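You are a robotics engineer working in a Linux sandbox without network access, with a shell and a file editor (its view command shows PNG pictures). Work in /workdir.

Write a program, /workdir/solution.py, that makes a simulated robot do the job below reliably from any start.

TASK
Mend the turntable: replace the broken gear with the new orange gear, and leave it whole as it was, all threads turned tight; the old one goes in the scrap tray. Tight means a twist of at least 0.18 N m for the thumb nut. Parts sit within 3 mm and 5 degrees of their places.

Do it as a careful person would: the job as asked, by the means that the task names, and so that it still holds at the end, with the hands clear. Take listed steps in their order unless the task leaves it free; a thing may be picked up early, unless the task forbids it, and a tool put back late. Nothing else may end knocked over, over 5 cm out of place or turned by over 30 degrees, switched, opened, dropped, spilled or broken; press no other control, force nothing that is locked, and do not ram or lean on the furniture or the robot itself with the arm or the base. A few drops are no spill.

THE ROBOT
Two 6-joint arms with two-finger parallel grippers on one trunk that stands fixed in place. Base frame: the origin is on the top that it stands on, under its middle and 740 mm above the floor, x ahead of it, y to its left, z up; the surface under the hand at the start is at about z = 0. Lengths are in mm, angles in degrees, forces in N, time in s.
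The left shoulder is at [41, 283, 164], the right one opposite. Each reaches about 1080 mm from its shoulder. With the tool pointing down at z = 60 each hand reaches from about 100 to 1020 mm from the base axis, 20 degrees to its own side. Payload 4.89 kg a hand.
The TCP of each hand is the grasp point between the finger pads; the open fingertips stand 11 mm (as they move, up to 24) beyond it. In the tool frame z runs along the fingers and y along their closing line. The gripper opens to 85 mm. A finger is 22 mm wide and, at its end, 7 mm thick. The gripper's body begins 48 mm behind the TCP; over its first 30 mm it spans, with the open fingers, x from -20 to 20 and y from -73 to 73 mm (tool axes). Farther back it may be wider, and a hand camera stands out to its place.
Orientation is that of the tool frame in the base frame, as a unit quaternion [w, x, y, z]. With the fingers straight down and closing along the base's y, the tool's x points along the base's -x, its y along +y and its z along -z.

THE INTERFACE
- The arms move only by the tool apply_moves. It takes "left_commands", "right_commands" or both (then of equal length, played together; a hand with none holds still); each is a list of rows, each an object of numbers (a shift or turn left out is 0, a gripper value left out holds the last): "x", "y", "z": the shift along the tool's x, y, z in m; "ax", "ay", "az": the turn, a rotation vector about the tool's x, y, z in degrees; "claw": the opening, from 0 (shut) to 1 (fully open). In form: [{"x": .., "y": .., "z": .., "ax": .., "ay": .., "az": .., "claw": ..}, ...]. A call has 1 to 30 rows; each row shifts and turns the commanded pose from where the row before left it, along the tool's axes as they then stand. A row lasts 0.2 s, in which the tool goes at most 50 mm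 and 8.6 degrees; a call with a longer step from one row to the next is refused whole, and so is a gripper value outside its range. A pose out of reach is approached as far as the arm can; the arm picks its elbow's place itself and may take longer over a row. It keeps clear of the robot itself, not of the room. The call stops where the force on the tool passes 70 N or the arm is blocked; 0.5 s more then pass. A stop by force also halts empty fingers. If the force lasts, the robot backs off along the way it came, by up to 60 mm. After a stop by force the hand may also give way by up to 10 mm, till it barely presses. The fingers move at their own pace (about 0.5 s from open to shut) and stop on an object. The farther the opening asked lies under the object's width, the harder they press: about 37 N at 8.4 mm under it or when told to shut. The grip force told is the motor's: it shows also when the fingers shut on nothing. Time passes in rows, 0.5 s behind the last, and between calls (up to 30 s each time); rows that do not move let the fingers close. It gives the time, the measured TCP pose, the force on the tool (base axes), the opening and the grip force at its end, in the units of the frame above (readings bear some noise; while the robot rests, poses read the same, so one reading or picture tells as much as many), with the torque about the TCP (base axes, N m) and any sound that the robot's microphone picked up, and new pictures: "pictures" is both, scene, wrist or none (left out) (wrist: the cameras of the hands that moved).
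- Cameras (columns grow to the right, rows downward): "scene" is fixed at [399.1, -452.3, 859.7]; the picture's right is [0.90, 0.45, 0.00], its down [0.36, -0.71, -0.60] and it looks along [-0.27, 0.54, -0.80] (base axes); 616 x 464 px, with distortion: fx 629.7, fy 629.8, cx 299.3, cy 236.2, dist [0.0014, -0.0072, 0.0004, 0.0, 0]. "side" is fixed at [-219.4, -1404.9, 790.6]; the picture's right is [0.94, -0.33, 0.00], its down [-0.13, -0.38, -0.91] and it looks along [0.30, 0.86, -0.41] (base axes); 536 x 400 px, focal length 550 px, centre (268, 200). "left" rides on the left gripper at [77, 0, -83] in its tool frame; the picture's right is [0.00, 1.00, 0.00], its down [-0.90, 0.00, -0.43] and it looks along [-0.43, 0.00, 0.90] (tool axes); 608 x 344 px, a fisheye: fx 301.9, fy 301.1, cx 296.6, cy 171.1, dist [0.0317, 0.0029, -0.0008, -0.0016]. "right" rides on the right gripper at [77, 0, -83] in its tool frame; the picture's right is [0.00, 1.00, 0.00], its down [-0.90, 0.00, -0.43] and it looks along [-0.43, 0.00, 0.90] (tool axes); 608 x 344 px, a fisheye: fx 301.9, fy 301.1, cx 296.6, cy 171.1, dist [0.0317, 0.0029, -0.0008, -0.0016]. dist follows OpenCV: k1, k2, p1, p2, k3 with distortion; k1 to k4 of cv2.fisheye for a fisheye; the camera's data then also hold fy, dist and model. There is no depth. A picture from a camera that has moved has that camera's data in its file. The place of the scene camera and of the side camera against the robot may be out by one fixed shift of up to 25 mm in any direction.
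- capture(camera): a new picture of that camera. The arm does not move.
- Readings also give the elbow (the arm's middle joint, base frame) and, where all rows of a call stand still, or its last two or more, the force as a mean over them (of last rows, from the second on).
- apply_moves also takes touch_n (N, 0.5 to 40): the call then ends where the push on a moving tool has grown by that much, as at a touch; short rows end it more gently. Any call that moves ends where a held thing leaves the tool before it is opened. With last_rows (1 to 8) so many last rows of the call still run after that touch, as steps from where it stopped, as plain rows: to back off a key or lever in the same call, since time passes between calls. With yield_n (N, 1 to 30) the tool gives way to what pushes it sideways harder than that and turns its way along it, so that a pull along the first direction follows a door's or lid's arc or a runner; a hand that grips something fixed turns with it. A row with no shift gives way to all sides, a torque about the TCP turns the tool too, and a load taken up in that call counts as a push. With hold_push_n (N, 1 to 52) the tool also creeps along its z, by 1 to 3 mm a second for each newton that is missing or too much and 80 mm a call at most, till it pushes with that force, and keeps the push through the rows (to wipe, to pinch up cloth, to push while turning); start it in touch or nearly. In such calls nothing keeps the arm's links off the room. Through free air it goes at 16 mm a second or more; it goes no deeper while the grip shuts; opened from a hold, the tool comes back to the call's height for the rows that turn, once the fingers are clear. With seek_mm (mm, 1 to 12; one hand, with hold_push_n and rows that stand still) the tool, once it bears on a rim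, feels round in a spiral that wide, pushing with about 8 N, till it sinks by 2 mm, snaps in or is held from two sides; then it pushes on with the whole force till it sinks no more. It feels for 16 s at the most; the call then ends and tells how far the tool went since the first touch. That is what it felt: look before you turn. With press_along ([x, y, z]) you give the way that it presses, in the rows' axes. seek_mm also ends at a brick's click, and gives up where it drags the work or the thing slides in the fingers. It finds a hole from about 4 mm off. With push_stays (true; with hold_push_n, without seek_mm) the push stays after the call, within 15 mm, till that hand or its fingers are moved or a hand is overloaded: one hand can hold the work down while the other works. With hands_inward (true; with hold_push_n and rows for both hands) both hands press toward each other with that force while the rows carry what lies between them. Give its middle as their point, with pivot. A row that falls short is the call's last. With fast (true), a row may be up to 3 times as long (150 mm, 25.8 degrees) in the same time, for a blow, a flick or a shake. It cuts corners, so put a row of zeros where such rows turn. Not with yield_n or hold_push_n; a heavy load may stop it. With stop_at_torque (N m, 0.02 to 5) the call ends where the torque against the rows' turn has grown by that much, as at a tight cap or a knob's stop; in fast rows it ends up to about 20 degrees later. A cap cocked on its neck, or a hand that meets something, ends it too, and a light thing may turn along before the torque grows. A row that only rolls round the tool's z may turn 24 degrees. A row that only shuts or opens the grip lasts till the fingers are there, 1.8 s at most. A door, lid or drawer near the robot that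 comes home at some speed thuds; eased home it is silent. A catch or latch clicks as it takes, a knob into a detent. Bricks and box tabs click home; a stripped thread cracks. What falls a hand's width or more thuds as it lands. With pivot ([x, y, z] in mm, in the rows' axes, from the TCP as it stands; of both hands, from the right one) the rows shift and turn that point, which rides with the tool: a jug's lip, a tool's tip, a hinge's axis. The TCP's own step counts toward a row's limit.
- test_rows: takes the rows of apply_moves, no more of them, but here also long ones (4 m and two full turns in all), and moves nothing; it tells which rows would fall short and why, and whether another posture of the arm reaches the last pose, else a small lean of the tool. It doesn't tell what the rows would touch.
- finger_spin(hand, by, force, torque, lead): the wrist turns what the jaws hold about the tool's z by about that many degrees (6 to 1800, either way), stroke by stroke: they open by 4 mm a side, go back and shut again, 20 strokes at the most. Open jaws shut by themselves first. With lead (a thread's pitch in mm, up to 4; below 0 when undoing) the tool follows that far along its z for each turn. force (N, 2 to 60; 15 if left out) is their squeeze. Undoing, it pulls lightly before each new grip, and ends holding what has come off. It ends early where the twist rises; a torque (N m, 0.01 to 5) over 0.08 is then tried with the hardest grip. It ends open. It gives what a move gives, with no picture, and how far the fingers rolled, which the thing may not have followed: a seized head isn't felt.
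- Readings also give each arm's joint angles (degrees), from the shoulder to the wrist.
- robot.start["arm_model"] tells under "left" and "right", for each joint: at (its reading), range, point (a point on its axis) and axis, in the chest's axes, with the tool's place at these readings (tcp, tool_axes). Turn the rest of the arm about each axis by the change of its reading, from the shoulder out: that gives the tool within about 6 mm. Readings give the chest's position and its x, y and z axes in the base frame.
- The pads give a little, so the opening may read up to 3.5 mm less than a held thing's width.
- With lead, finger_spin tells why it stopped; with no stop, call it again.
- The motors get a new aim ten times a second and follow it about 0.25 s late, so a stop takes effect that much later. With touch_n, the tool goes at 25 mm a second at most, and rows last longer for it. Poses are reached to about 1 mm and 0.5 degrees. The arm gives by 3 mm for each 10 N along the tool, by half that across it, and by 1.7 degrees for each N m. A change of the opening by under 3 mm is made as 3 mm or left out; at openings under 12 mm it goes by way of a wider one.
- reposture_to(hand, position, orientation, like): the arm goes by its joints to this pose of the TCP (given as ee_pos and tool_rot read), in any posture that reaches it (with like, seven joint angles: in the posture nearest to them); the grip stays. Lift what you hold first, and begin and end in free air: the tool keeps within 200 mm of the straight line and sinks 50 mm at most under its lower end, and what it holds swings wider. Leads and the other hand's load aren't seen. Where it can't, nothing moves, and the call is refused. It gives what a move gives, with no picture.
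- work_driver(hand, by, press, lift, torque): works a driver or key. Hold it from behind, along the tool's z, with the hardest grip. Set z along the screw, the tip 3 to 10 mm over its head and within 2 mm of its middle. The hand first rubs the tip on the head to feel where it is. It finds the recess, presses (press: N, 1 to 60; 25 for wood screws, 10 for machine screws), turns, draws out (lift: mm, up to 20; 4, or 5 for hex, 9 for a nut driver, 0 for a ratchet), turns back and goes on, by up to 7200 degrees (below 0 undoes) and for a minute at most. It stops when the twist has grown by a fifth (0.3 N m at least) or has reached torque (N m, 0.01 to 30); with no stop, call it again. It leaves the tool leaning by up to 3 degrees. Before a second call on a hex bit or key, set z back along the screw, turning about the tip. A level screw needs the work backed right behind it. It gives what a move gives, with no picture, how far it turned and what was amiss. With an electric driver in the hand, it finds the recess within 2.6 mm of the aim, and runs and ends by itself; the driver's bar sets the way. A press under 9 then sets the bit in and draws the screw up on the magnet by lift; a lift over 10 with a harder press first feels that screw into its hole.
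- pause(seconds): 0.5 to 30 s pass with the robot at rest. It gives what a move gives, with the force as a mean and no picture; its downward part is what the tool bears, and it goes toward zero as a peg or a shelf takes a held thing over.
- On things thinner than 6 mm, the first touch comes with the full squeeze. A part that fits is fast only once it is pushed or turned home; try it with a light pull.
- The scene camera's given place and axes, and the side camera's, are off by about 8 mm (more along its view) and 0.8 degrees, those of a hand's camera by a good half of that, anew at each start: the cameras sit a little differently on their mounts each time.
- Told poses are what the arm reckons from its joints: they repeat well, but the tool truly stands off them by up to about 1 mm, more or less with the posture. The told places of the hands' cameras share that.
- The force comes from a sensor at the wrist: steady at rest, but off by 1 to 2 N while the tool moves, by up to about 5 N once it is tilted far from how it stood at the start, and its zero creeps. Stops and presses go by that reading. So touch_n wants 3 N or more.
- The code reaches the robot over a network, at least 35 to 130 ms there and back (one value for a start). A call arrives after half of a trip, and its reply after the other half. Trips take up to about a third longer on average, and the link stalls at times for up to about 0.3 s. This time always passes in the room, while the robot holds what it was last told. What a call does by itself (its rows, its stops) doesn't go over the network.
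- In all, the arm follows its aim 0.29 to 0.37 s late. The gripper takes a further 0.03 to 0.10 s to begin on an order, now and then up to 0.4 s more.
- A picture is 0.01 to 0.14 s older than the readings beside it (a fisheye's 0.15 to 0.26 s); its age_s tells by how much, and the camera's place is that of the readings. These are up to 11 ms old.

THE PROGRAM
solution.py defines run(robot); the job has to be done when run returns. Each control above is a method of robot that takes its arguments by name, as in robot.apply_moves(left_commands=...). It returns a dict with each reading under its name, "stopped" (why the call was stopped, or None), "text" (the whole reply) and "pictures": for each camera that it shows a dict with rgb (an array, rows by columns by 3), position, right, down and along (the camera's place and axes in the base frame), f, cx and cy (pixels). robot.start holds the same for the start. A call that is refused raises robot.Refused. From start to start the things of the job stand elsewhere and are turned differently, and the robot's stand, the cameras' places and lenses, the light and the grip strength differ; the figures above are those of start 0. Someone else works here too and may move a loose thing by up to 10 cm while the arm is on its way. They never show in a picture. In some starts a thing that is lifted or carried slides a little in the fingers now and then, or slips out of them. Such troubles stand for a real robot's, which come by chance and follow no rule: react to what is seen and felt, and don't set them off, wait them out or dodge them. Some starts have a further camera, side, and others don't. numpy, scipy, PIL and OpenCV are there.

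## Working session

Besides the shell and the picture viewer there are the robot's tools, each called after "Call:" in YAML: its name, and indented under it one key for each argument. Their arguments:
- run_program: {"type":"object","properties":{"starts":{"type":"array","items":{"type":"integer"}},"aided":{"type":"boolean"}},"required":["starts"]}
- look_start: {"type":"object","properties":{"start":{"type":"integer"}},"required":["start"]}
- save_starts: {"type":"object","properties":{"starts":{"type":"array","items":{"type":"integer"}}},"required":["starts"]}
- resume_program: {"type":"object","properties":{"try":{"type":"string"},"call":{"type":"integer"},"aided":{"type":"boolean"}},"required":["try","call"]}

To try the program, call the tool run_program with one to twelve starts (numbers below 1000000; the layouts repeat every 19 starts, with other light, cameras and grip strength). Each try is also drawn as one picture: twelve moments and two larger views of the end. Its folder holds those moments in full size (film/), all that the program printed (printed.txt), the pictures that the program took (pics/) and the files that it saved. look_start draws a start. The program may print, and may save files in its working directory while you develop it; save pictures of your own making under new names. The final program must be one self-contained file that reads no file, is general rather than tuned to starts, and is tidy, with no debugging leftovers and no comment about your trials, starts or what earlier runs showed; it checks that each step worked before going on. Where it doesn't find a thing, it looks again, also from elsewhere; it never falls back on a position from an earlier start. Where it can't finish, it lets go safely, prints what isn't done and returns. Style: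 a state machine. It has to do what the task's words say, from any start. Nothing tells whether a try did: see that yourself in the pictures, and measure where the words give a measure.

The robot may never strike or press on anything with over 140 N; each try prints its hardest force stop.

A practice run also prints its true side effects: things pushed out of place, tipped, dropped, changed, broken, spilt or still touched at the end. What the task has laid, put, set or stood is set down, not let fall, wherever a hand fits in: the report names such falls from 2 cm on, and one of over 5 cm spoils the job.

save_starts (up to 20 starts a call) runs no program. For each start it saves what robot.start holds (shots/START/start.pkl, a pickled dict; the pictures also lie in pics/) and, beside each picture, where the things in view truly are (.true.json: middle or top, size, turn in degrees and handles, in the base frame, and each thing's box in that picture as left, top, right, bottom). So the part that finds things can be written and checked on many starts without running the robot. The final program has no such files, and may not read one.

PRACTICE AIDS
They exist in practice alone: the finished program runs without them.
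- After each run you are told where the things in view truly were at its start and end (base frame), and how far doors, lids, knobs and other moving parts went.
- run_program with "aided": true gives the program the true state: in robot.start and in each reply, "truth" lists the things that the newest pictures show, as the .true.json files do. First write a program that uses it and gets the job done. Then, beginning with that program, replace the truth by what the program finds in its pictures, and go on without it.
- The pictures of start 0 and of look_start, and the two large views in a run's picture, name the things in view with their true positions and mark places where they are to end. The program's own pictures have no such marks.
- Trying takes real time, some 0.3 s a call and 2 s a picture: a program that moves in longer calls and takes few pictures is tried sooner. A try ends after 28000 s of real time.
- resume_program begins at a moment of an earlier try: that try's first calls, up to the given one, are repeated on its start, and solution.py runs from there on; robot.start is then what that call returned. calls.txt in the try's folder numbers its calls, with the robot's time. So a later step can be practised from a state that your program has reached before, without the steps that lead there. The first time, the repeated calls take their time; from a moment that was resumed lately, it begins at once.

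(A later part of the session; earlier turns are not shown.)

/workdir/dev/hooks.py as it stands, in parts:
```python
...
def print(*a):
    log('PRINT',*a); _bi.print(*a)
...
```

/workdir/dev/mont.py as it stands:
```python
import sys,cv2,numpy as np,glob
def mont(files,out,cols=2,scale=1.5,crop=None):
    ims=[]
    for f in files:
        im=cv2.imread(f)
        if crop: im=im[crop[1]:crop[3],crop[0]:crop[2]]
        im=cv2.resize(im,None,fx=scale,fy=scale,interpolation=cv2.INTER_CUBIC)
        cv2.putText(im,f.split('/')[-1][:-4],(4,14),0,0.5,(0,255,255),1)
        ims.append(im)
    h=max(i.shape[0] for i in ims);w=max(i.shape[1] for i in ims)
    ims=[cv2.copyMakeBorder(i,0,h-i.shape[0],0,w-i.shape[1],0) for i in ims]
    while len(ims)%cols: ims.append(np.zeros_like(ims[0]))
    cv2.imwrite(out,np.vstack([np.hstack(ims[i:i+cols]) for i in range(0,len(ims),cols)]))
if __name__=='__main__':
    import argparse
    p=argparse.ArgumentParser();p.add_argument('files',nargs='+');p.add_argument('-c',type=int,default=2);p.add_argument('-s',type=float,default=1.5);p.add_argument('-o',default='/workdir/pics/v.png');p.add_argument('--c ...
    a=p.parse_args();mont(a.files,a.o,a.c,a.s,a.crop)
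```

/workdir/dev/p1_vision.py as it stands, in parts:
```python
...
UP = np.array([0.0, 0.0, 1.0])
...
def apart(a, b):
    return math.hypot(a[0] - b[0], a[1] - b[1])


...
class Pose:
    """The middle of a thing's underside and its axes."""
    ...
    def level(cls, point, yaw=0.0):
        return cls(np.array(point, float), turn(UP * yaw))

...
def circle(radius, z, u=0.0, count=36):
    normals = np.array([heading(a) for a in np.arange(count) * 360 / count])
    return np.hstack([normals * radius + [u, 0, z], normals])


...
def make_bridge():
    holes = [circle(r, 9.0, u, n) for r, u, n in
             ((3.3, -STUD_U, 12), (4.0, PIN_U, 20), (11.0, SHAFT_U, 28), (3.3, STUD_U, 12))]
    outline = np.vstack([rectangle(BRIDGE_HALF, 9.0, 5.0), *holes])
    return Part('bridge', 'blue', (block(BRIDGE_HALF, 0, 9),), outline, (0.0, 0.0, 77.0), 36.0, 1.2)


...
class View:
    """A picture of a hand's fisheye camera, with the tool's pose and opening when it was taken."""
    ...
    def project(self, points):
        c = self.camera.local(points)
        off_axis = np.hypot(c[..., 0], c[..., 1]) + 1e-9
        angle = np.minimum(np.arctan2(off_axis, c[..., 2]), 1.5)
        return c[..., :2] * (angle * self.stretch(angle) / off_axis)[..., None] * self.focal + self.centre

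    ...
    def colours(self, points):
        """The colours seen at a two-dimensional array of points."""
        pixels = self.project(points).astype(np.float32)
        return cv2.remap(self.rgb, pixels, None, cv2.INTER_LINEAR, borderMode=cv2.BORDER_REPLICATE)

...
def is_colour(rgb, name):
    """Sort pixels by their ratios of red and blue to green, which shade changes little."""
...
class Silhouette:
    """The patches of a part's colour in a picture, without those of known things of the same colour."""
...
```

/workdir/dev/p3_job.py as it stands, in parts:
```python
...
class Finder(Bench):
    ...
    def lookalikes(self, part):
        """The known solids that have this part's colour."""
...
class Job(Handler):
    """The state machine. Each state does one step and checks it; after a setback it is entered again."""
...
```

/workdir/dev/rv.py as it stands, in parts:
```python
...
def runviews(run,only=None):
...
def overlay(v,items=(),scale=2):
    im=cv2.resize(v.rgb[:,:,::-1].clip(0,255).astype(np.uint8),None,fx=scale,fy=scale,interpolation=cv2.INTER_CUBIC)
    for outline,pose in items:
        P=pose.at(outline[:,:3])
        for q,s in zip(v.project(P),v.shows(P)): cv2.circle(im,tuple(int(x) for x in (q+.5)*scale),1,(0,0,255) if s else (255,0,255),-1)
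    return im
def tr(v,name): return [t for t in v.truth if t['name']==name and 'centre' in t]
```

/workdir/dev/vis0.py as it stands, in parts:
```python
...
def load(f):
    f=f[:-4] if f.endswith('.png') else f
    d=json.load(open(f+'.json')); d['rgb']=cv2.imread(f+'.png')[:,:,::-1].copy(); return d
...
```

```bash
cd /workdir/runs; ls | grep 011; for s in 20 24 28 30 21; do echo "=== $s"; grep -E "INJECT|STRAY|PRINT|stray_grip|lies_well" 011_start$s/log.txt | cut -c1-200 | head -24; done
```

```text
011_start19
011_start20
011_start21
011_start22
011_start23
011_start24
011_start25
011_start26
011_start27
011_start28
011_start29
011_start30
=== 20
INJECT near nut (311.83,-8.15,135.92)
PRINT take off the near nut: the near nut slipped from the fingers
STRAY near nut calls 95 111 est (281.78,-34.51,98.38) tilt 35 true [([282.0, -35.0, 97.0], 26)] cpu 11
  lies_well near nut => False
  stray_grip near nut => G[(292.68,-34.27,113.90) 54.29 (0.86,35.07,5.17) 26.00]
STRAY near nut calls 122 131 est (396.04,56.09,14.22) tilt 143 true [([394.0, 56.0, 8.0], 0)] cpu 15
  lies_well near nut => False
  stray_grip near nut => G[(394.83,56.04,30.61) 2.00 (0.00,0.00,0.00) 25.89]
STRAY near nut calls 143 152 est (378.86,-174.61,14.25) tilt 142 true [([380.0, -175.0, 8.0], 0)] cpu 23
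  lies_well near nut => False
  stray_grip near nut => G[(386.37,-179.26,28.96) 148.22 (13.17,21.25,-0.00) 25.88]
STRAY near nut calls 165 174 est (393.16,-182.17,12.96) tilt 86 true [([392.0, -182.0, 12.0], 90)] cpu 30
  lies_well near nut => False
  stray_grip near nut => G[(401.66,-186.61,29.39) 152.45 (11.56,22.16,-0.00) 25.91]
STRAY near nut calls 188 197 est (395.32,-185.92,14.12) tilt 144 true [([395.0, -185.0, 8.0], 0)] cpu 37
  lies_well near nut => False
  stray_grip near nut => G[(398.53,-177.75,28.79) -111.41 (-23.28,9.12,-0.00) 25.97]
STRAY near nut calls 210 219 est (392.40,-182.27,12.89) tilt 87 true [([391.0, -183.0, 12.0], 90)] cpu 44
PRINT take off the near nut: the near nut does not come to lie upright
STRAY near nut calls 219 227 est (392.40,-182.80,12.96) tilt 86 true [([391.0, -183.0, 12.0], 90)] cpu 48
  lies_well near nut => False
  stray_grip near nut => G[(400.95,-187.16,29.38) 152.97 (11.36,22.27,-0.00) 25.84]
STRAY near nut calls 241 250 est (396.12,-183.29,14.44) tilt 141 true [([395.0, -185.0, 8.0], 0)] cpu 56
  lies_well near nut => False
=== 24
INJECT near nut (271.14,-89.39,134.97)
PRINT take off the near nut: the near nut slipped from the fingers
STRAY near nut calls 95 103 est (322.09,-87.45,12.82) tilt 90 true [([322.0, -88.0, 12.0], 90)] cpu 10
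  lies_well near nut => False
  stray_grip near nut => G[(324.09,-87.47,30.78) 179.45 (0.00,0.00,-0.00) 26.00]
STRAY near nut calls 116 125 est (125.62,251.45,14.83) tilt 143 true [([124.0, 251.0, 8.0], 0)] cpu 16
  lies_well near nut => False
  stray_grip near nut => G[(117.91,247.23,29.51) 28.71 (12.01,-21.93,0.00) 25.98]
STRAY near nut calls 137 146 est (115.30,245.70,12.70) tilt 90 true [([115.0, 246.0, 12.0], 90)] cpu 22
  lies_well near nut => False
  stray_grip near nut => G[(123.66,250.41,28.98) 209.41 (-12.28,21.78,0.00) 25.99]
STRAY near nut calls 161 170 est (117.70,246.87,14.74) tilt 140 true [([118.0, 248.0, 8.0], 0)] cpu 29
  lies_well near nut => False
  stray_grip near nut => G[(124.96,251.97,29.49) 215.06 (-14.36,20.46,-0.00) 25.90]
STRAY near nut calls 183 192 est (115.48,245.67,12.75) tilt 90 true [([115.0, 245.0, 12.0], 90)] cpu 34
  lies_well near nut => False
  stray_grip near nut => G[(123.82,250.41,29.03) 209.65 (-12.37,21.73,-0.00) 25.91]
STRAY near nut calls 207 216 est (118.21,247.18,14.79) tilt 138 true [([119.0, 248.0, 8.0], 0)] cpu 40
PRINT take off the near nut: the near nut does not come to lie upright
STRAY near nut calls 216 224 est (120.46,248.56,14.81) tilt 143 true [([119.0, 248.0, 8.0], 0)] cpu 44
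  lies_well near nut => False
  stray_grip near nut => G[(112.29,245.31,29.50) 21.70 (9.24,-23.23,0.00) 25.84]
STRAY near nut calls 236 245 est (115.25,244.87,12.83) tilt 90 true [([115.0, 245.0, 12.0], 90)] cpu 50
  lies_well near nut => False
=== 28
INJECT platter (219.21,37.08,165.18)
PRINT take off the platter: the platter slipped from the fingers
STRAY platter calls 41 49 est (219.42,26.14,122.34) tilt 8 true [([219.0, 26.0, 124.0], 8)] cpu 7
  lies_well platter => False
  stray_grip platter => G[(219.43,23.17,142.35) 90.02 (8.46,0.05,-0.00) 46.00]
STRAY platter calls 60 69 est (216.73,-146.62,11.09) tilt 0 true [([216.0, -147.0, 13.0], 0)] cpu 10
  lies_well platter => True
INJECT near nut (284.15,7.96,121.72)
PRINT take off the near nut: the near nut slipped from the fingers
STRAY near nut calls 121 137 est (265.20,-6.25,63.74) tilt 142 true [([263.0, -7.0, 58.0], 0)] cpu 17
  lies_well near nut => False
  stray_grip near nut => G[(263.97,-6.25,80.13) -0.13 (0.00,0.00,0.00) 25.91]
STRAY near nut calls 148 157 est (453.44,-243.66,14.70) tilt 141 true [([454.0, -245.0, 8.0], 0)] cpu 25
  lies_well near nut => False
  stray_grip near nut => G[(458.49,-250.93,29.43) 124.79 (20.53,14.27,0.00) 25.89]
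STRAY near nut calls 170 179 est (467.57,-250.89,13.09) tilt 88 true [([467.0, -251.0, 12.0], 90)] cpu 32
  lies_well near nut => False
  stray_grip near nut => G[(474.72,-257.28,29.44) 138.24 (16.65,18.65,-0.00) 26.00]
STRAY near nut calls 194 203 est (466.11,-255.96,14.80) tilt 134 true [([467.0, -255.0, 8.0], 0)] cpu 39
  lies_well near nut => False
  stray_grip near nut => G[(467.24,-255.06,31.38) -141.07 (0.00,0.00,-0.00) 25.86]
STRAY near nut calls 216 225 est (452.74,-243.85,14.80) tilt 134 true [([453.0, -243.0, 8.0], 0)] cpu 46
  lies_well near nut => False
  stray_grip near nut => G[(447.62,-247.30,29.69) 33.97 (13.97,-20.73,0.00) 25.81]
=== 30
INJECT platter (203.33,109.87,129.44)
PRINT take off the platter: the platter slipped from the fingers
STRAY platter calls 42 50 est (198.57,116.41,12.29) tilt 0 true [([198.0, 116.0, 13.0], 0)] cpu 7
  lies_well platter => True
INJECT near nut (383.56,50.58,119.79)
PRINT take off the near nut: the near nut slipped from the fingers
STRAY near nut calls 103 119 est (365.52,39.04,63.88) tilt 136 true [([363.0, 38.0, 58.0], 0)] cpu 14
  lies_well near nut => False
  stray_grip near nut => G[(371.72,39.23,78.72) 1.73 (-0.76,24.99,-0.00) 25.98]
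STRAY near nut calls 129 138 est (468.80,91.26,15.14) tilt 145 true [([468.0, 92.0, 8.0], 0)] cpu 18
  lies_well near nut => False
  stray_grip near nut => G[(467.69,91.54,31.47) -14.03 (0.00,0.00,0.00) 25.84]
STRAY near nut calls 150 159 est (466.71,85.50,13.40) tilt 35 true [([466.0, 85.0, 8.0], 0)] cpu 23
  lies_well near nut => False
  stray_grip near nut => G[(464.90,74.77,28.94) 75.05 (34.58,-5.45,-1.15) 26.00]
STRAY near nut calls 173 182 est (457.32,104.69,15.08) tilt 147 true [([458.0, 104.0, 8.0], 0)] cpu 27
  lies_well near nut => False
  stray_grip near nut => G[(458.34,104.29,31.37) 158.38 (0.00,0.00,-0.00) 25.98]
STRAY near nut calls 194 203 est (466.76,83.66,15.02) tilt 145 true [([467.0, 85.0, 8.0], 0)] cpu 31
  lies_well near nut => False
  stray_grip near nut => G[(467.62,92.35,29.66) -95.71 (-24.88,2.49,-0.00) 25.96]
STRAY near nut calls 216 225 est (468.77,98.69,13.09) tilt 87 true [([468.0, 99.0, 12.0], 90)] cpu 36
PRINT take off the near nut: the near nut does not come to lie upright
STRAY near nut calls 225 233 est (468.52,98.78,13.13) tilt 86 true [([468.0, 99.0, 12.0], 90)] cpu 40
=== 21
INJECT platter (330.42,82.68,125.65)
PRINT take off the platter: the platter slipped from the fingers
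STRAY platter calls 47 55 est (343.49,104.83,9.92) tilt 0 true [([345.0, 105.0, 13.0], 0)] cpu 8
  lies_well platter => True
INJECT far nut (273.58,199.01,147.72)
PRINT take off the far nut: the far nut slipped from the fingers
STRAY far nut calls 169 185 est (262.29,220.15,64.90) tilt 133 true [([262.0, 220.0, 58.0], 0)] cpu 18
  lies_well far nut => False
  stray_grip far nut => G[(268.42,220.07,79.82) -0.79 (0.35,25.00,0.00) 25.82]
STRAY far nut calls 195 204 est (82.85,-116.96,13.13) tilt 91 true [([84.0, -115.0, 8.0], 0)] cpu 24
  lies_well far nut => False
  stray_grip far nut => G[(89.78,-121.01,29.75) 135.22 (17.61,17.74,-0.00) 16.50]
PRINT take off the far nut: the fingers missed the far nut
STRAY far nut calls 213 221 est (77.91,-117.27,14.21) tilt 95 true [([80.0, -118.0, 8.0], 0)] cpu 28
  lies_well far nut => False
  stray_grip far nut => G[(87.09,-120.00,30.31) 163.45 (7.12,23.96,0.00) 25.97]
STRAY far nut calls 235 244 est (89.15,-112.99,12.69) tilt 91 true [([90.0, -112.0, 12.0], 90)] cpu 35
  lies_well far nut => False
  stray_grip far nut => G[(98.45,-110.63,28.95) 194.28 (-6.17,24.23,-0.00) 25.99]
STRAY far nut calls 259 268 est (358.37,-340.04,14.01) tilt 96 true [([360.0, -340.0, 8.0], 0)] cpu 44
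  lies_well far nut => False
  stray_grip far nut => G[(360.34,-339.75,31.75) -171.41 (0.00,0.00,0.00) 25.97]
STRAY far nut calls 282 291 est (77.04,-118.29,12.92) tilt 90 true [([79.0, -117.0, 8.0], 0)] cpu 51
  lies_well far nut => False
```

```bash
cd /workdir/dev; cat > sv.py <<'EOF'
from rv import *
def strays(run):
    out=[]
    try:
        with open(f'/workdir/runs/{run}/strays.pkl','rb') as f:
            while True:
                try: out.append(pickle.load(f))
                except EOFError: return out
    except FileNotFoundError: return out
def back(x): return Pose(x[1],x[2]) if isinstance(x,tuple) else x
class FakeRobot:
    start=pickle.load(open('/workdir/shots/0/start.pkl','rb'))
def job_for(info):
    j=Job(FakeRobot()); j.housing=back(info['housing']); j.tray=back(info['tray'])
    for p,s in zip(j.parts,info['parts']): p.pose=back(s)
    j.table.mat,j.table.paper=info['table']
    return j,[p for p in j.parts if p.name==info['name']][0]
TRUE={'platter':'dotted platter','bridge':'blue bridge','near nut':'thumb nut','far nut':'thumb nut','broken gear':'broken gear','new gear':'orange gear'}
def crop(v,c,half=40,scale=4,mask=None,items=()):
    q=v.project(np.array(c,float)); x,y=int(q[0]),int(q[1])
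    im=v.rgb[:,:,::-1].clip(0,255).astype(np.uint8)
    im=cv2.copyMakeBorder(im,400,400,400,400,0)[y+400-half:y+400+half,x+400-half:x+400+half]
    im=cv2.resize(im,None,fx=scale,fy=scale,interpolation=cv2.INTER_CUBIC)
    if mask is not None:
        m=cv2.copyMakeBorder(mask.astype(np.uint8),400,400,400,400,0)[y+400-half:y+400+half,x+400-half:x+400+half]
        m=cv2.resize(m,None,fx=scale,fy=scale,interpolation=cv2.INTER_NEAREST)
        cv2.drawContours(im,cv2.findContours(m,cv2.RETR_LIST,cv2.CHAIN_APPROX_NONE)[0],-1,(255,0,255),1)
    for P in items:
        for q in v.project(P): cv2.circle(im,tuple(int(t) for t in (q-[x-half,y-half]+.5)*scale),1,(0,0,255),-1)
    return im
EOF
cat > s1.py <<'EOF'
from sv import *
rows=[]
for run,k in (('011_start20',1),('011_start20',3),('011_start21',2),('011_start30',1)):
    n0,n1,info=strays(run)[k]; j,part=job_for(info)
    vs=list(runviews(run,set(range(n0+1,n1+1))).values())[-4:]
    t=min(tr(vs[-1],TRUE[part.name]),key=lambda t:apart(t['centre'],part.pose.p))
    print(run,t)
    rows.append(np.hstack([crop(v,t['centre'],35,4,Silhouette(v,part,j.lookalikes(part)).mask) for v in vs]))
cv2.imwrite('/workdir/pics/v.png',np.vstack(rows))
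EOF
python3 s1.py
```

```text
011_start20 {'name': 'thumb nut', 'centre': [394.0, 56.0, 8.0], 'size': [26.0, 26.0, 16.0], 'yaw': -159.0, 'tilt': 0, 'foot_top_z': [0.0, 16.0]}
011_start20 {'name': 'thumb nut', 'centre': [392.0, -182.0, 12.0], 'size': [26.0, 26.0, 16.0], 'yaw': 62.0, 'tilt': 90, 'foot_top_z': [-5.0, 29.0]}
011_start21 {'name': 'thumb nut', 'centre': [84.0, -115.0, 8.0], 'size': [26.0, 26.0, 16.0], 'yaw': -99.0, 'tilt': 0, 'foot_top_z': [0.0, 16.0]}
011_start30 {'name': 'thumb nut', 'centre': [363.0, 38.0, 58.0], 'size': [26.0, 26.0, 16.0], 'yaw': -157.0, 'tilt': 0, 'foot_top_z': [50.0, 66.0]}
```

View /workdir/pics/v.png

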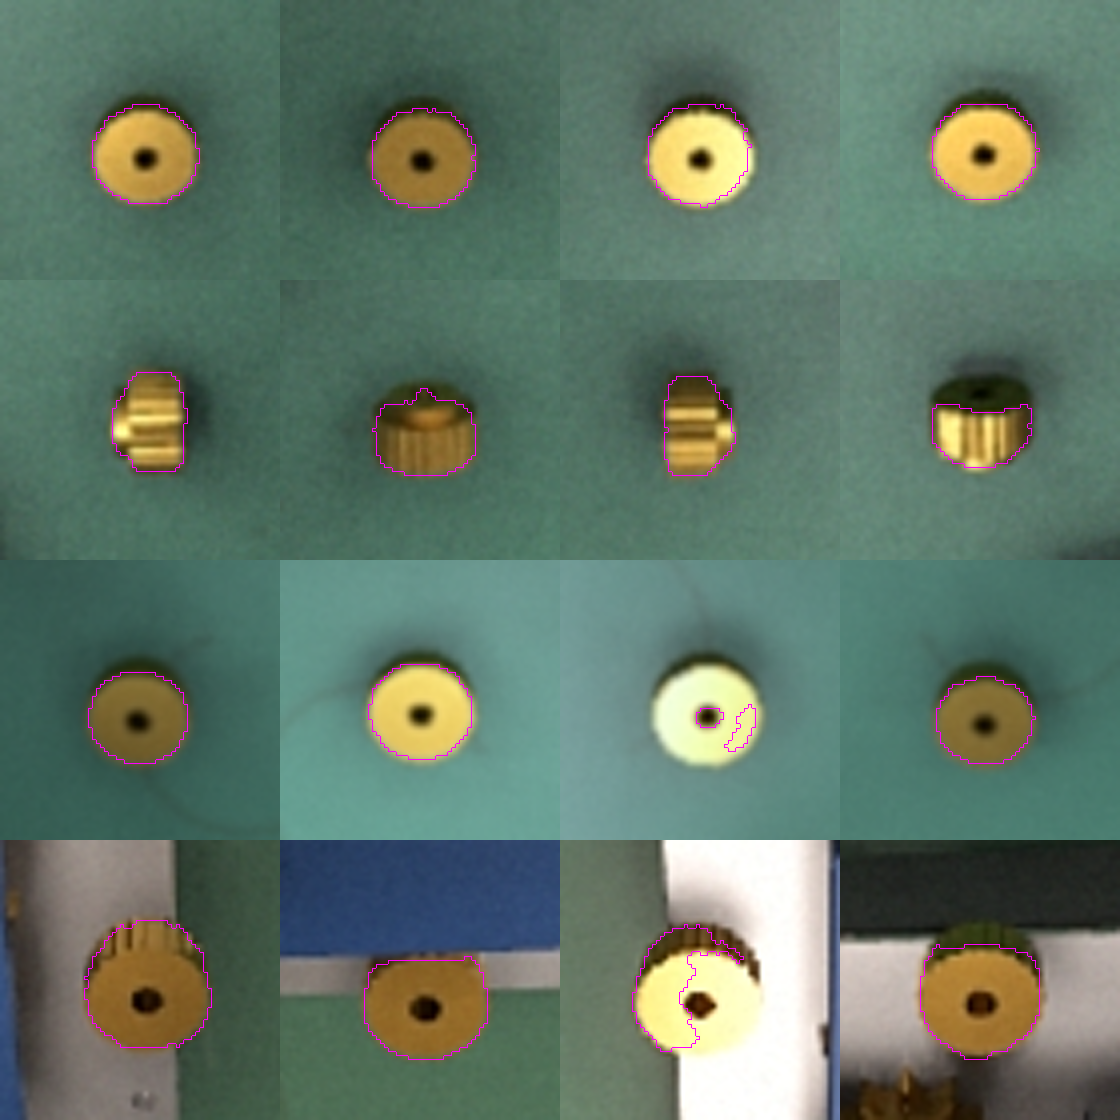

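```bash
cd /workdir/runs; for s in 26 27 19 22 29 25 23; do echo "=== $s"; grep -E "INJECT|STRAY|PRINT|stray_grip" 011_start$s/log.txt | cut -c1-170 | head -14; done
```

```text
=== 26
INJECT platter (274.46,3.65,146.42)
PRINT take off the platter: the platter slipped from the fingers
STRAY platter calls 41 49 est (268.79,-90.52,29.31) tilt 2 true [([269.0, -89.0, 13.0], 180)] cpu 6
  stray_grip platter => G[(268.60,-91.16,49.53) 45.03 (1.82,-0.53,-0.01) 46.00]
PRINT take off the platter: the fingers missed the platter
STRAY platter calls 57 65 est (274.45,-94.99,29.35) tilt 1 true [([275.0, -94.0, 13.0], 180)] cpu 9
  stray_grip platter => G[(274.17,-95.25,49.57) 15.01 (0.75,-0.80,-0.00) 46.00]
PRINT take off the platter: the fingers missed the platter
STRAY platter calls 71 79 est (276.24,-97.23,29.40) tilt 1 true [([276.0, -96.0, 13.0], 180)] cpu 13
  stray_grip platter => G[(276.48,-97.49,49.62) 75.01 (0.74,0.69,-0.00) 46.00]
PRINT take off the platter: the fingers missed the platter
STRAY platter calls 85 93 est (275.71,-97.21,29.34) tilt 1 true [([276.0, -96.0, 13.0], 180)] cpu 15
  stray_grip platter => G[(275.68,-97.57,49.56) -14.99 (1.01,-0.06,0.00) 46.00]
PRINT take off the platter: the fingers missed the platter
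=== 27
INJECT platter (315.48,193.87,164.50)
PRINT take off the platter: the platter slipped from the fingers
STRAY platter calls 39 56 est (355.12,329.61,29.37) tilt 1 true [([354.0, 331.0, 13.0], 180)] cpu 8
  stray_grip platter => G[(355.45,329.28,49.59) 59.91 (0.94,0.93,-0.00) 46.00]
PRINT take off the platter: the fingers missed the platter
STRAY platter calls 62 70 est (357.95,328.23,29.21) tilt 1 true [] cpu 11
  stray_grip platter => G[(358.11,327.92,49.43) 89.92 (0.90,0.46,-0.00) 46.00]
PRINT take off the platter: the fingers missed the platter
STRAY platter calls 77 85 est (359.47,329.65,29.48) tilt 2 true [] cpu 14
  stray_grip platter => G[(360.01,329.86,49.70) 29.91 (-0.58,1.54,0.00) 46.00]
PRINT take off the platter: the fingers missed the platter
STRAY platter calls 91 99 est (356.97,330.67,29.30) tilt 1 true [] cpu 17
  stray_grip platter => G[(356.85,330.24,49.52) 119.90 (1.23,-0.34,0.01) 46.00]
PRINT take off the platter: the fingers missed the platter
=== 19
INJECT bridge (215.39,77.78,157.43)
PRINT take off the bridge: the bridge slipped from the fingers
STRAY bridge calls 163 171 est (180.61,74.56,54.42) tilt 3 true [([180.0, 75.0, 55.0], 0)] cpu 12
  stray_grip bridge => G[(180.18,75.61,75.16) 17.83 (-2.91,-1.19,0.01) 36.00]
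PRINT take off the bridge: the fingers met something beside the bridge
STRAY bridge calls 177 185 est (180.66,74.56,54.89) tilt 3 true [([180.0, 75.0, 55.0], 0)] cpu 14
  stray_grip bridge => G[(180.40,75.48,75.64) 197.67 (-2.53,-0.72,-0.00) 36.00]
PRINT take off the bridge: the fingers met something beside the bridge
STRAY bridge calls 193 201 est (180.75,74.61,54.81) tilt 2 true [([180.0, 75.0, 55.0], 0)] cpu 16
  stray_grip bridge => G[(180.51,75.45,75.57) 17.64 (-2.30,-0.66,-0.00) 36.00]
PRINT take off the bridge: the fingers met something beside the bridge
STRAY bridge calls 207 215 est (180.76,74.51,54.90) tilt 5 true [([180.0, 75.0, 55.0], 0)] cpu 19
  stray_grip bridge => G[(180.20,76.29,75.60) 197.64 (-4.91,-1.56,-0.00) 36.00]
PRINT take off the bridge: the fingers met something beside the bridge
=== 22
INJECT platter (323.16,61.48,144.46)
PRINT take off the platter: the platter slipped from the fingers
STRAY platter calls 41 50 est (324.82,78.04,38.47) tilt 24 true [([325.0, 77.0, 39.0], 24)] cpu 7
  stray_grip platter => G[(332.90,79.38,56.96) 14.62 (-3.80,23.60,0.48) 46.00]
STRAY platter calls 64 72 est (443.82,-86.99,10.12) tilt 0 true [([444.0, -87.0, 13.0], 0)] cpu 11
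INJECT bridge (151.75,174.91,134.69)
PRINT take off the bridge: the bridge slipped from the fingers
STRAY bridge calls 196 204 est (120.22,172.16,5.62) tilt 5 true [([120.0, 173.0, 5.0], 180)] cpu 19
  stray_grip bridge => G[(119.85,172.18,25.28) 86.50 (0.00,0.00,-0.00) 36.00]
PRINT take off the bridge: the fingers met something beside the bridge
STRAY bridge calls 211 219 est (120.21,172.16,4.52) tilt 0 true [([120.0, 173.0, 5.0], 180)] cpu 22
  stray_grip bridge => G[(120.17,172.16,25.28) 86.49 (0.00,0.00,-0.00) 36.00]
PRINT take off the bridge: the fingers met something beside the bridge
STRAY bridge calls 225 233 est (120.20,172.22,4.69) tilt 0 true [([120.0, 173.0, 5.0], 180)] cpu 24
=== 29
INJECT bridge (218.47,88.02,82.49)
PRINT take off the bridge: the bridge slipped from the fingers
STRAY bridge calls 168 176 est (231.81,105.55,9.23) tilt 3 true [([232.0, 106.0, 8.0], 2)] cpu 11
  stray_grip bridge => G[(232.68,106.21,29.98) 88.95 (-1.82,2.41,0.04) 36.00]
PRINT take off the bridge: the right hand did not get to [233. 107.  49.]
PRINT take off the bridge: the right hand did not get to [239. 107. 160.]
STRAY bridge calls 180 188 est (231.76,105.61,10.33) tilt 12 true [([232.0, 106.0, 8.0], 2)] cpu 14
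  stray_grip bridge => G[(227.32,106.09,30.63) -90.63 (-1.32,-12.34,-0.13) 36.00]
PRINT take off the bridge: the fingers missed the bridge
STRAY bridge calls 197 205 est (253.08,106.00,10.11) tilt 3 true [([253.0, 107.0, 8.0], 2)] cpu 16
  stray_grip bridge => G[(251.98,106.62,30.85) 89.53 (-1.71,-3.05,-0.05) 36.00]
PRINT take off the bridge: the right hand did not get to [251. 107.  50.]
PRINT take off the bridge: the right hand did not get to [258. 107. 160.]
STRAY bridge calls 209 217 est (253.16,105.79,10.42) tilt 7 true [([253.0, 107.0, 8.0], 2)] cpu 18
=== 25
INJECT far nut (217.59,120.28,81.79)
PRINT take off the far nut: the far nut slipped from the fingers
STRAY far nut calls 145 153 est (241.63,123.78,15.00) tilt 148 true [([240.0, 124.0, 8.0], 0)] cpu 11
  stray_grip far nut => G[(232.98,122.67,29.72) 7.32 (3.18,-24.80,-0.00) 25.98]
STRAY far nut calls 167 168 FAILED (441.96,198.54,13.12) tilt 58 true [([240.0, 124.0, 8.0], 0)] cpu 13
PRINT take off the far nut: the right hand did not get to [441. 210.  75.]
PRINT take off the far nut: the right hand did not get to [441. 208. 160.]
PRINT take off the far nut: the right hand did not get to [440. 206. 160.]
PRINT take off the far nut: the right hand did not get to [439. 204. 160.]
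PRINT take off the far nut: the right hand did not get to [438. 203. 160.]
PRINT take off the far nut: the right hand did not get to [438. 201. 160.]
PRINT take off the far nut: the right hand did not get to [437. 200. 160.]
PRINT not done: take off the far nut, take off the bridge, scrap the broken gear, fit the new gear, fit the bridge, fit the far nut, fit the near nut, fit the platter
PRINT the right hand did not get to [436. 197. 300.]
=== 23
INJECT platter (221.41,-49.34,137.82)
PRINT take off the platter: the platter slipped from the fingers
STRAY platter calls 41 49 est (227.26,-34.31,11.77) tilt 0 true [([227.0, -35.0, 13.0], 0)] cpu 7
INJECT bridge (452.80,-139.68,148.88)
PRINT fit the bridge: the bridge slipped from the fingers
STRAY bridge calls 237 245 est (464.65,-153.02,5.75) tilt 4 true [([465.0, -153.0, 5.0], 0)] cpu 19
PRINT fit the bridge: the bridge does not show in its place
STRAY bridge calls 269 277 est (270.85,148.50,81.42) tilt 1 true [([271.0, 149.0, 82.0], 0)] cpu 24
  stray_grip bridge => G[(271.13,148.57,102.20) 89.66 (-0.19,0.76,0.00) 36.00]
STRAY bridge calls 289 298 est (480.03,-183.58,5.91) tilt 5 true [([480.0, -183.0, 5.0], 0)] cpu 27
INJECT platter (241.40,39.67,147.20)
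PRINT fit the platter: the platter slipped from the fingers
STRAY platter calls 466 483 est (210.45,-20.75,35.98) tilt 24 true [([210.0, -20.0, 37.0], 23)] cpu 41
  stray_grip platter => G[(208.83,-28.85,54.44) 77.05 (23.63,-4.67,-0.16) 46.00]
```

```bash
cd /workdir/runs; grep -n -B7 -m1 "did not get to" 011_start25/log.txt | cut -c1-420; echo; grep -n -B8 -m1 "did not get to" 011_start29/log.txt | cut -c1-420; echo; grep -n -B8 -m1 "met something beside" 011_start22/log.txt | cut -c1-300; echo; grep -n -B22 -m1 "does not show in its place" 011_start23/log.txt | cut -c1-200; ls 011_start25 011_start25/film
```

```text
218-     inhand far nut (2.54,0.02,23.76) dyaw -98 tilt 74
219-  #165 349.1 r n1 441.4 210.3 29.3 y-267.6 f -3.8 3.4 -1.0 mz 0.42 w 24.8 g38 {'touch_n': 3.5}  
220-     inhand far nut (1.77,0.32,23.96) dyaw -98 tilt 74
221-  #166 350.1 r n1 441.4 210.3 29.3 y-267.6 f -3.5 3.3 -0.7 mz 0.39 w 38.8 g0   
222-  #167 351.2 r n1 440.8 208.5 54.8 y-267.6 f -3.2 3.3 -1.1 mz 0.33 w 38.8 g0   
223-  #168 352.3 r n1 440.7 208.4 54.7 y-267.6 f -3.3 3.5 -0.7 mz 0.35 w 38.8 g0   
224-STRAY far nut calls 167 168 FAILED (441.96,198.54,13.12) tilt 58 true [([240.0, 124.0, 8.0], 0)] cpu 13
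225:PRINT take off the far nut: the right hand did not get to [441. 210.  75.]

228-  #175 346.8 r n15 169.9 108.9 200.3 y-75.8 f -0.1 -0.9 0.1 mz 0.0 w 84.8 g0   
229-  carve [S170 S172 S174 S176] (184.84,51.06,61.90) fn => (230.74,96.26,16.39)
230-  fit_silhouettes [S170 S172 S174 S176] bridge (230.74,96.26,16.39) => [P(231.6,105.4,4.7 y-91.0 t3.0) 0.94]
231-STRAY bridge calls 168 176 est (231.81,105.55,9.23) tilt 3 true [([232.0, 106.0, 8.0], 2)] cpu 11
232-  lies_well bridge => False
233-  stray_grip bridge => G[(232.68,106.21,29.98) 88.95 (-1.82,2.41,0.04) 36.00]
234-  #177 352.9 r n21 233.7 107.3 91.0 y88.8 f -0.6 -0.4 -0.5 mz 0.02 w 54.0 g0   
235-  #178 353.8 r n1 238.8 107.4 62.5 y88.4 f 8.6 -7.0 30.2 mz -0.14 w 58.1 g11   
236:PRINT take off the bridge: the right hand did not get to [233. 107.  49.]

266-STRAY bridge calls 196 204 est (120.22,172.16,5.62) tilt 5 true [([120.0, 173.0, 5.0], 180)] cpu 19
267-  lies_well bridge => False
268-  stray_grip bridge => G[(119.85,172.18,25.28) 86.50 (0.00,0.00,-0.00) 36.00]
269-  #205 426.7 r n19 119.7 172.1 74.6 y86.3 f -0.7 0.3 -0.6 mz -0.02 w 54.1 g0   
270-  #206 427.6 r n1 119.5 172.6 44.1 y86.7 f -0.8 -0.1 -0.2 mz 0.0 w 54.1 g0   
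271-  #207 429.1 r n4 120.5 171.7 44.1 y86.7 f -0.5 -0.0 -0.3 mz 0.0 w 54.1 g0   
272-  #208 430.6 r n4 120.0 172.3 43.8 y86.7 f -0.6 0.1 -0.4 mz 0.01 w 54.1 g0   
273-  #209 432.5 r n1 119.8 172.5 27.4 y86.6 f -0.6 -0.1 -0.1 mz 0.0 w 54.1 g0 {'touch_n': 6}  STOP the force on the tool 
274:PRINT take off the bridge: the fingers met something beside the bridge

356-  truth blue bridge [271.0, 150.0, 138.0] -90.0 0
357-  fit_outline [V260] arr P(271.4,149.2,133.0 y89.7 t0.2) arr (0.00,0.00,1.00) => [P(271.3,150.3,133.8 y89.7 t0.2) 0.78]
358-  fit_outline [V260] arr P(271.4,149.2,130.0 y89.7 t0.2) arr (0.00,0.00,1.00) => [P(271.3,150.3,133.8 y89.7 t0.2) 0.78]
359-  fit_outline [V260] arr P(271.4,149.2,127.0 y89.7 t0.2) arr (0.00,0.00,1.00) => [P(271.3,139.7,133.5 y89.7 t0.2) 0.64]
360-  fit_outline [V260] arr P(271.4,149.2,124.0 y89.7 t0.2) arr (0.00,0.00,1.00) => [P(271.3,139.7,133.4 y89.7 t0.2) 0.64]
361-  fit_outline [V260] arr P(271.4,149.2,133.0 y89.7 t0.2) arr (0.00,0.00,1.00) => [P(271.4,150.0,133.0 y89.7 t0.2) 0.72]
362-  #261 530.7 r n1 270.3 149.1 151.2 y89.8 f -0.1 -0.1 -0.1 mz 0.03 w 36.0 g42   
363-     inhand bridge (0.13,0.38,19.20) dyaw -180 tilt 0
364-  #262 532.2 r n4 270.5 148.3 149.1 y89.8 f -0.2 -0.1 -0.2 mz 0.03 w 36.0 g42   
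365-     inhand bridge (-0.67,-0.41,20.10) dyaw -180 tilt 0
366-  #263 535.7 r n13 270.7 148.5 101.4 y89.7 f -0.2 -0.1 0.4 mz 0.02 w 36.0 g42 {'touch_n': 6}  STOP the force on the tool 
367-     inhand bridge (-0.47,-0.21,19.40) dyaw -180 tilt 0
368-  insert P(270.4,148.9,77.0 y89.8 t0.0) 120.00 1.00 => -0.00
369-  #264 536.9 r n1 270.7 148.6 101.3 y89.8 f -0.2 -0.1 0.8 mz 0.02 w 50.5 g0   
370-  #265 537.8 r n1 270.5 148.3 119.7 y89.8 f 0.1 0.4 0.0 mz 0.0 w 50.5 g0   
371-  #266 541.7 r n15 230.7 149.1 171.4 y-180.2 f -0.0 0.0 0.2 mz 0.01 w 85.3 g0   
372-  #268 547.9 r n26 310.8 148.8 171.8 y-0.5 f -0.1 -0.1 0.5 mz 0.01 w 85.3 g0   
373-  fit_outline [V267 V269] arr P(270.4,148.9,0.0 y89.8 t0.0) arr (0.00,0.00,1.00) => [P(270.3,148.8,0.0 y89.7 t0.0) 0.70]
374-  fit_outline [V267 V269] arr P(270.3,148.8,77.0 y89.7 t0.0) (0.00,0.00,1.00) => [P(270.3,148.8,77.1 y89.7 t0.0) 0.27]
375-  fit_outline [V267 V269] arr P(270.3,148.8,80.0 y89.7 t0.0) (0.00,0.00,1.00) => [P(270.3,148.8,77.1 y89.7 t0.0) 0.27]
376-  fit_outline [V267 V269] arr P(270.3,148.8,83.0 y89.7 t0.0) (0.00,0.00,1.00) => [P(270.3,148.8,77.8 y89.7 t0.0) 0.32]
377-  fit_outline [V267 V269] arr P(270.3,148.8,89.0 y89.7 t0.0) (0.00,0.00,1.00) => [P(270.3,148.8,86.3 y89.7 t0.0) 0.22]
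378:PRINT fit the bridge: the bridge does not show in its place
011_start25:
calls.txt
film
film.png
log.txt
pics
printed.txt
solution.py
state_004.pkl
state_018.pkl
state_026.pkl
state_046.pkl
state_097.pkl
strays.pkl
views.pkl

011_start25/film:
00_0s.png
01_22s.png
02_50s.png
03_70s.png
04_89s.png
05_112s.png
06_147s.png
07_178s.png
08_209s.png
09_252s.png
10_318s.png
11_367s.png
```

```bash
cd /workdir/runs; sed -n 205,217p 011_start25/log.txt | cut -c1-200; sed -n 225,240p 011_start25/log.txt | cut -c1-200; grep -n "" 011_start25/calls.txt | sed -n 160,172p | cut -c1-300; grep -h -B4 "seen_height bridge" 010_*/log.txt 011_*/log.txt | grep "77.0 y" | awk '{print $NF}' | tr '\n' ' '
```

```text
  #155 329.7 r n1 219.3 121.4 59.4 y7.1 f 0.8 -2.4 1.4 mz 0.16 w 43.5 g0   
  #156 331.2 r n4 219.2 121.4 59.5 y7.1 f 0.6 -2.2 1.2 mz 0.14 w 43.5 g0   
  #157 332.7 r n4 219.2 121.4 59.4 y7.1 f 0.9 -2.1 0.9 mz 0.16 w 43.5 g0   
  #158 334.2 r n4 219.2 121.3 59.6 y7.1 f 0.8 -2.2 1.0 mz 0.16 w 43.5 g0   
  #159 336.2 r n1 232.7 122.8 30.6 y7.1 f 0.8 -2.1 0.9 mz 0.14 w 43.5 g0 {'touch_n': 6}  
  #160 337.7 r n3 232.8 122.9 30.7 y7.1 f 0.6 -2.4 1.3 mz 0.16 w 24.8 g38   
  #161 339.0 r n1 225.8 122.3 45.2 y7.1 f 0.9 -2.2 -0.2 mz 0.13 w 24.8 g38 {'touch_n': 10}  
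     inhand far nut (2.78,-0.18,23.18) dyaw -119 tilt 0
  #162 341.3 r n1 225.8 122.0 62.5 y7.1 f 0.4 -2.2 0.2 mz 0.12 w 24.8 g38   
     inhand far nut (2.87,0.12,23.47) dyaw -119 tilt 0
  #163 346.6 r n24 443.0 204.2 59.6 y-267.8 f -3.1 4.2 -1.4 mz 0.34 w 24.8 g38   
     inhand far nut (2.28,-0.24,23.44) dyaw -98 tilt 74
  #164 347.5 r n1 442.2 205.7 50.5 y-267.8 f -2.8 3.7 -1.3 mz 0.31 w 24.8 g38   
PRINT take off the far nut: the right hand did not get to [441. 210.  75.]
  #169 353.4 r n1 440.7 208.4 54.7 y-267.6 f -3.3 3.4 -1.2 mz 0.35 w 52.7 g0   
  #170 354.3 r n3 439.7 206.5 77.9 y-267.6 f -3.1 3.8 -0.8 mz 0.33 w 52.7 g0   
PRINT take off the far nut: the right hand did not get to [441. 208. 160.]
  #171 355.4 r n1 439.8 206.7 77.9 y-267.1 f -3.1 3.6 -1.0 mz 0.3 w 66.6 g0   
  #172 356.3 r n2 438.9 204.5 97.9 y-267.1 f -3.3 3.3 -0.7 mz 0.34 w 66.6 g0   
PRINT take off the far nut: the right hand did not get to [440. 206. 160.]
  #173 357.4 r n1 438.9 204.3 97.8 y-267.1 f -3.2 3.4 -0.7 mz 0.36 w 80.9 g0   
  #174 358.3 r n2 438.3 202.7 109.5 y-267.0 f -3.0 3.2 -1.1 mz 0.3 w 80.9 g0   
PRINT take off the far nut: the right hand did not get to [439. 204. 160.]
  #175 359.4 r n1 438.3 202.7 109.5 y-267.0 f -3.1 3.4 -1.0 mz 0.3 w 84.7 g0   
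  #176 360.4 r n2 437.7 200.8 125.6 y-267.0 f -3.2 3.3 -0.8 mz 0.34 w 84.7 g0   
PRINT take off the far nut: the right hand did not get to [438. 203. 160.]
  #177 361.3 r n1 437.6 200.9 125.5 y-267.0 f -3.2 3.3 -1.0 mz 0.32 w 84.7 g0   
  #178 362.2 r n1 437.1 199.5 136.6 y-267.0 f -3.2 3.3 -1.2 mz 0.32 w 84.7 g0   
PRINT take off the far nut: the right hand did not get to [438. 201. 160.]
160:160 337.7 s apply_moves
161:161 339.0 s apply_moves
162:162 341.3 s apply_moves
163:163 346.6 s apply_moves
164:164 347.5 s apply_moves
165:165 349.1 s apply_moves
166:166 350.1 s apply_moves
167:167 351.2 s apply_moves
168:168 352.3 s apply_moves
169:169 353.4 s apply_moves
170:170 354.3 s apply_moves
171:171 355.4 s apply_moves
172:172 356.3 s apply_moves
0.49] 0.53] 
```

```bash
cd /workdir/dev; cat > s2.py <<'EOF'
from sv import *
vs=runviews('011_start23',{267,269})
b=make_bridge()
cv2.imwrite('/workdir/pics/v.png',np.vstack([overlay(v,[(b.outline,Pose.level((270.3,148.8,77.0),89.7))]) for v in vs.values()]))
EOF
python3 s2.py
```

```text
(no output)
```

View /workdir/pics/v.png

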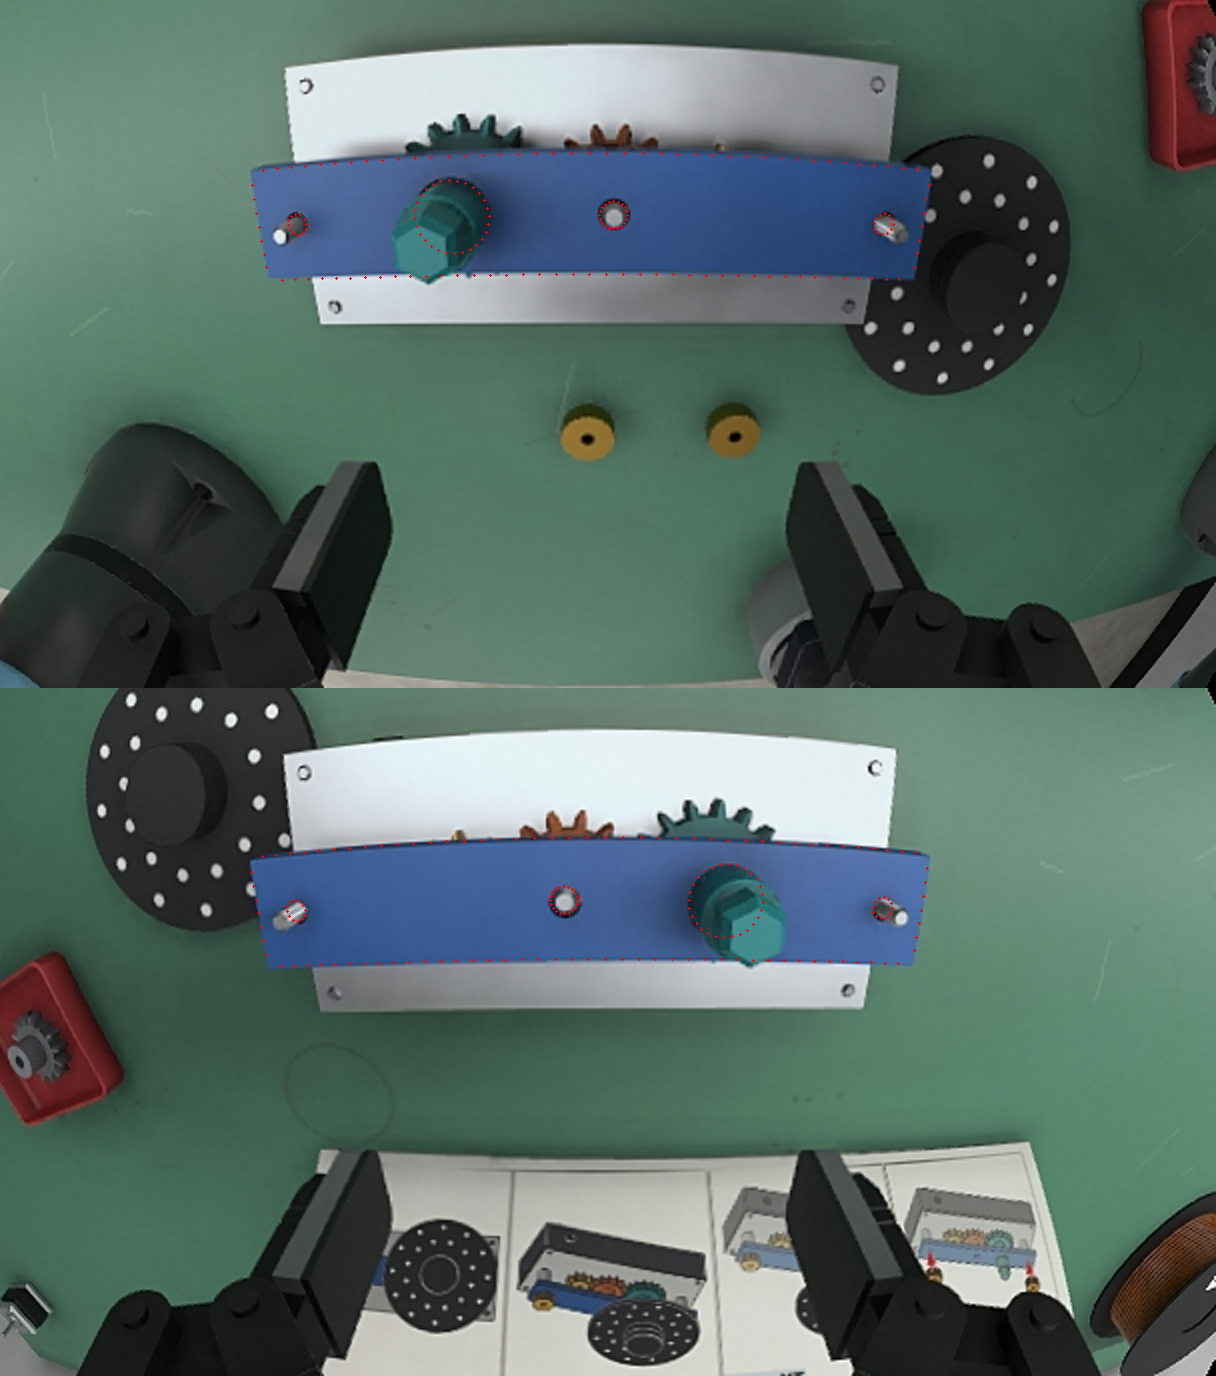

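```bash
cd /workdir/runs; grep -h "^STRAY" 011_*/log.txt | sed -E 's/STRAY (near |far )?([a-z]+).*true \[(\(\[.*\], )?([0-9]*).*/\2 \4/' | sort | uniq -c; grep -B6 -A3 -h "left the tool" 007_start13/log.txt 010_start17/log.txt | cut -c1-180 | head -40
```

```text
     10 bridge 0
      5 bridge 180
      4 bridge 2
    115 nut 0
      1 nut 180
      1 nut 26
     56 nut 90
      6 platter 
      7 platter 0
      8 platter 180
      1 platter 23
      1 platter 24
      1 platter 8
  #96 193.5 r n2 320.1 11.1 119.9 y-119.5 f -1.9 2.0 1.2 mz 0.03 w 25.2 g37   
  #97 197.1 r n14 320.9 10.7 121.2 y-153.7 f 2.0 -0.8 0.1 mz 0.02 w 24.0 g38   
  #98 198.4 r n3 320.7 10.9 126.7 y-153.8 f 0.3 -0.3 -0.4 mz 0.01 w 24.0 g37 {'touch_n': 4}  
  #99 199.4 r n1 320.9 11.0 129.5 y-153.8 f 0.3 0.3 -1.1 mz 0.0 w 24.0 g38 {'touch_n': 10}  
  tool_pose right P(192.0,104.0,0.0 y-60.7 t0.0) => [(192.03,104.42,26.00) 89.93 (0.00,0.00,0.00)]
  #100 200.5 r n1 320.6 10.7 134.3 y-153.8 f -0.2 0.4 0.0 mz 0.01 w 24.0 g38   
  #101 203.2 r n15 230.8 75.7 134.4 y-234.6 f 0.8 0.4 0.4 mz 0.01 w 0.0 g28  {'heard': 'thud'} STOP the held thing left the tool; the commanded pose is now the measured one
PRINT take off the near nut: Slipped near nut
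PRINT not done from: take off the near nut
--
     inhand far nut (0.00,-0.48,20.40) dyaw 135 tilt 0
  #152 311.0 r n1 269.2 139.9 129.3 y-269.8 f 0.6 0.1 -0.8 mz 0.01 w 25.9 g39 {'touch_n': 10}  
     inhand far nut (-0.10,-0.74,21.30) dyaw 135 tilt 0
  tool_pose right P(396.0,-16.0,0.0 y-73.5 t0.0) => [(396.03,-16.38,25.60) 90.16 (0.00,0.00,0.00)]
  #153 312.1 r n1 269.3 139.8 150.0 y-269.8 f 0.4 -0.4 -0.6 mz 0.01 w 25.9 g39   
     inhand far nut (-0.20,-0.64,21.00) dyaw 135 tilt 0
  #154 313.7 r n9 328.3 67.7 137.1 y89.7 f -0.6 -0.1 0.4 mz 0.01 w 0.0 g28   STOP the held thing left the tool; the commanded pose is now the measured one
     inhand far nut (-22.76,-50.12,128.86) dyaw -171 tilt 180
PRINT take off the far nut: the far nut slipped from the fingers
  #155 315.1 r n1 328.5 67.5 137.1 y89.7 f -0.4 -0.1 0.5 mz 0.02 w 40.1 g0   
```

```bash
cd /workdir/dev; cat > mkset.py <<'EOF'
from sv import *
import sys
out=[]
for run in sorted(glob.glob('/workdir/runs/'+sys.argv[1]+'_*')):
    run=run.split('/')[-1]; S=strays(run)
    if not S: continue
    V=runviews(run); cnt={}
    for n0,n1,info in S:
        vs=[v for n,v in V.items() if n0<n<=n1][-4:]
        if len(vs)<4: continue
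        c=[t for v in vs if v.truth for t in tr(v,TRUE[info['name']])]
        if not c: continue
        mid=np.mean([v.tool.p for v in vs],0)
        t=min(c,key=lambda t:apart(t['centre'],mid))
        key=(info['name'],t['tilt'],tuple(np.round(np.array(t['centre'])/25)))
        if key in cnt: continue
        cnt[key]=1
        out.append(dict(run=run,n0=n0,info=info,truth=t,near=mid,views=[(v.file,v.tool,v.opening,v.mount) for v in vs]))
pickle.dump([{**d,'views':[(f,t.p,t.R,o,m) for f,t,o,m in d['views']]} for d in out],open(f'set_{sys.argv[1]}.pkl','wb')); print(len(out))
EOF
cat >> sv.py <<'EOF'
def load_views(d):
    vs=[]
    for f,p,R,o,m in d['views']:
        j=json.load(open(f[:-4]+'.json')); j['rgb']=cv2.imread(f)[:,:,::-1].copy(); vs.append(View(j,Pose(p,R),o,m))
    return vs
EOF
python3 mkset.py 011; cat > s3.py <<'EOF'
from sv import *
rows=[]
for d in pickle.load(open('set_011.pkl','rb')):
    if 'nut' in d['info']['name'] and d['truth']['tilt']==0:
        for v in load_views(d):
            c=np.array(d['truth']['centre'])+UP*8
            rgb=v.colours((circle(8,0)[:,:3]+c)[None])[0]
            s=is_colour(rgb,'brass').mean()
            if s<0.9: print(d['run'],d['n0'],'%.2f'%s,np.percentile(rgb,[10,50,90],axis=0).round().tolist())
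EOF
python3 s3.py
```

```text
53
011_start20 776 0.64 [[251.0, 244.0, 145.0], [254.0, 252.0, 165.0], [255.0, 255.0, 180.0]]
011_start21 169 0.00 [[239.0, 254.0, 254.0], [240.0, 255.0, 255.0], [241.0, 255.0, 255.0]]
011_start21 195 0.00 [[240.0, 248.0, 161.0], [241.0, 254.0, 186.0], [242.0, 255.0, 215.0]]
011_start21 259 0.00 [[247.0, 254.0, 228.0], [248.0, 255.0, 247.0], [249.0, 255.0, 255.0]]
011_start21 358 0.42 [[233.0, 231.0, 140.0], [234.0, 243.0, 162.0], [235.0, 251.0, 191.0]]
011_start25 145 0.00 [[194.0, 201.0, 182.0], [195.0, 202.0, 184.0], [196.0, 204.0, 185.0]]
011_start30 103 0.47 [[254.0, 248.0, 152.0], [255.0, 254.0, 179.0], [255.0, 255.0, 198.0]]
011_start30 173 0.86 [[253.0, 236.0, 134.0], [255.0, 245.0, 152.0], [255.0, 254.0, 173.0]]
```

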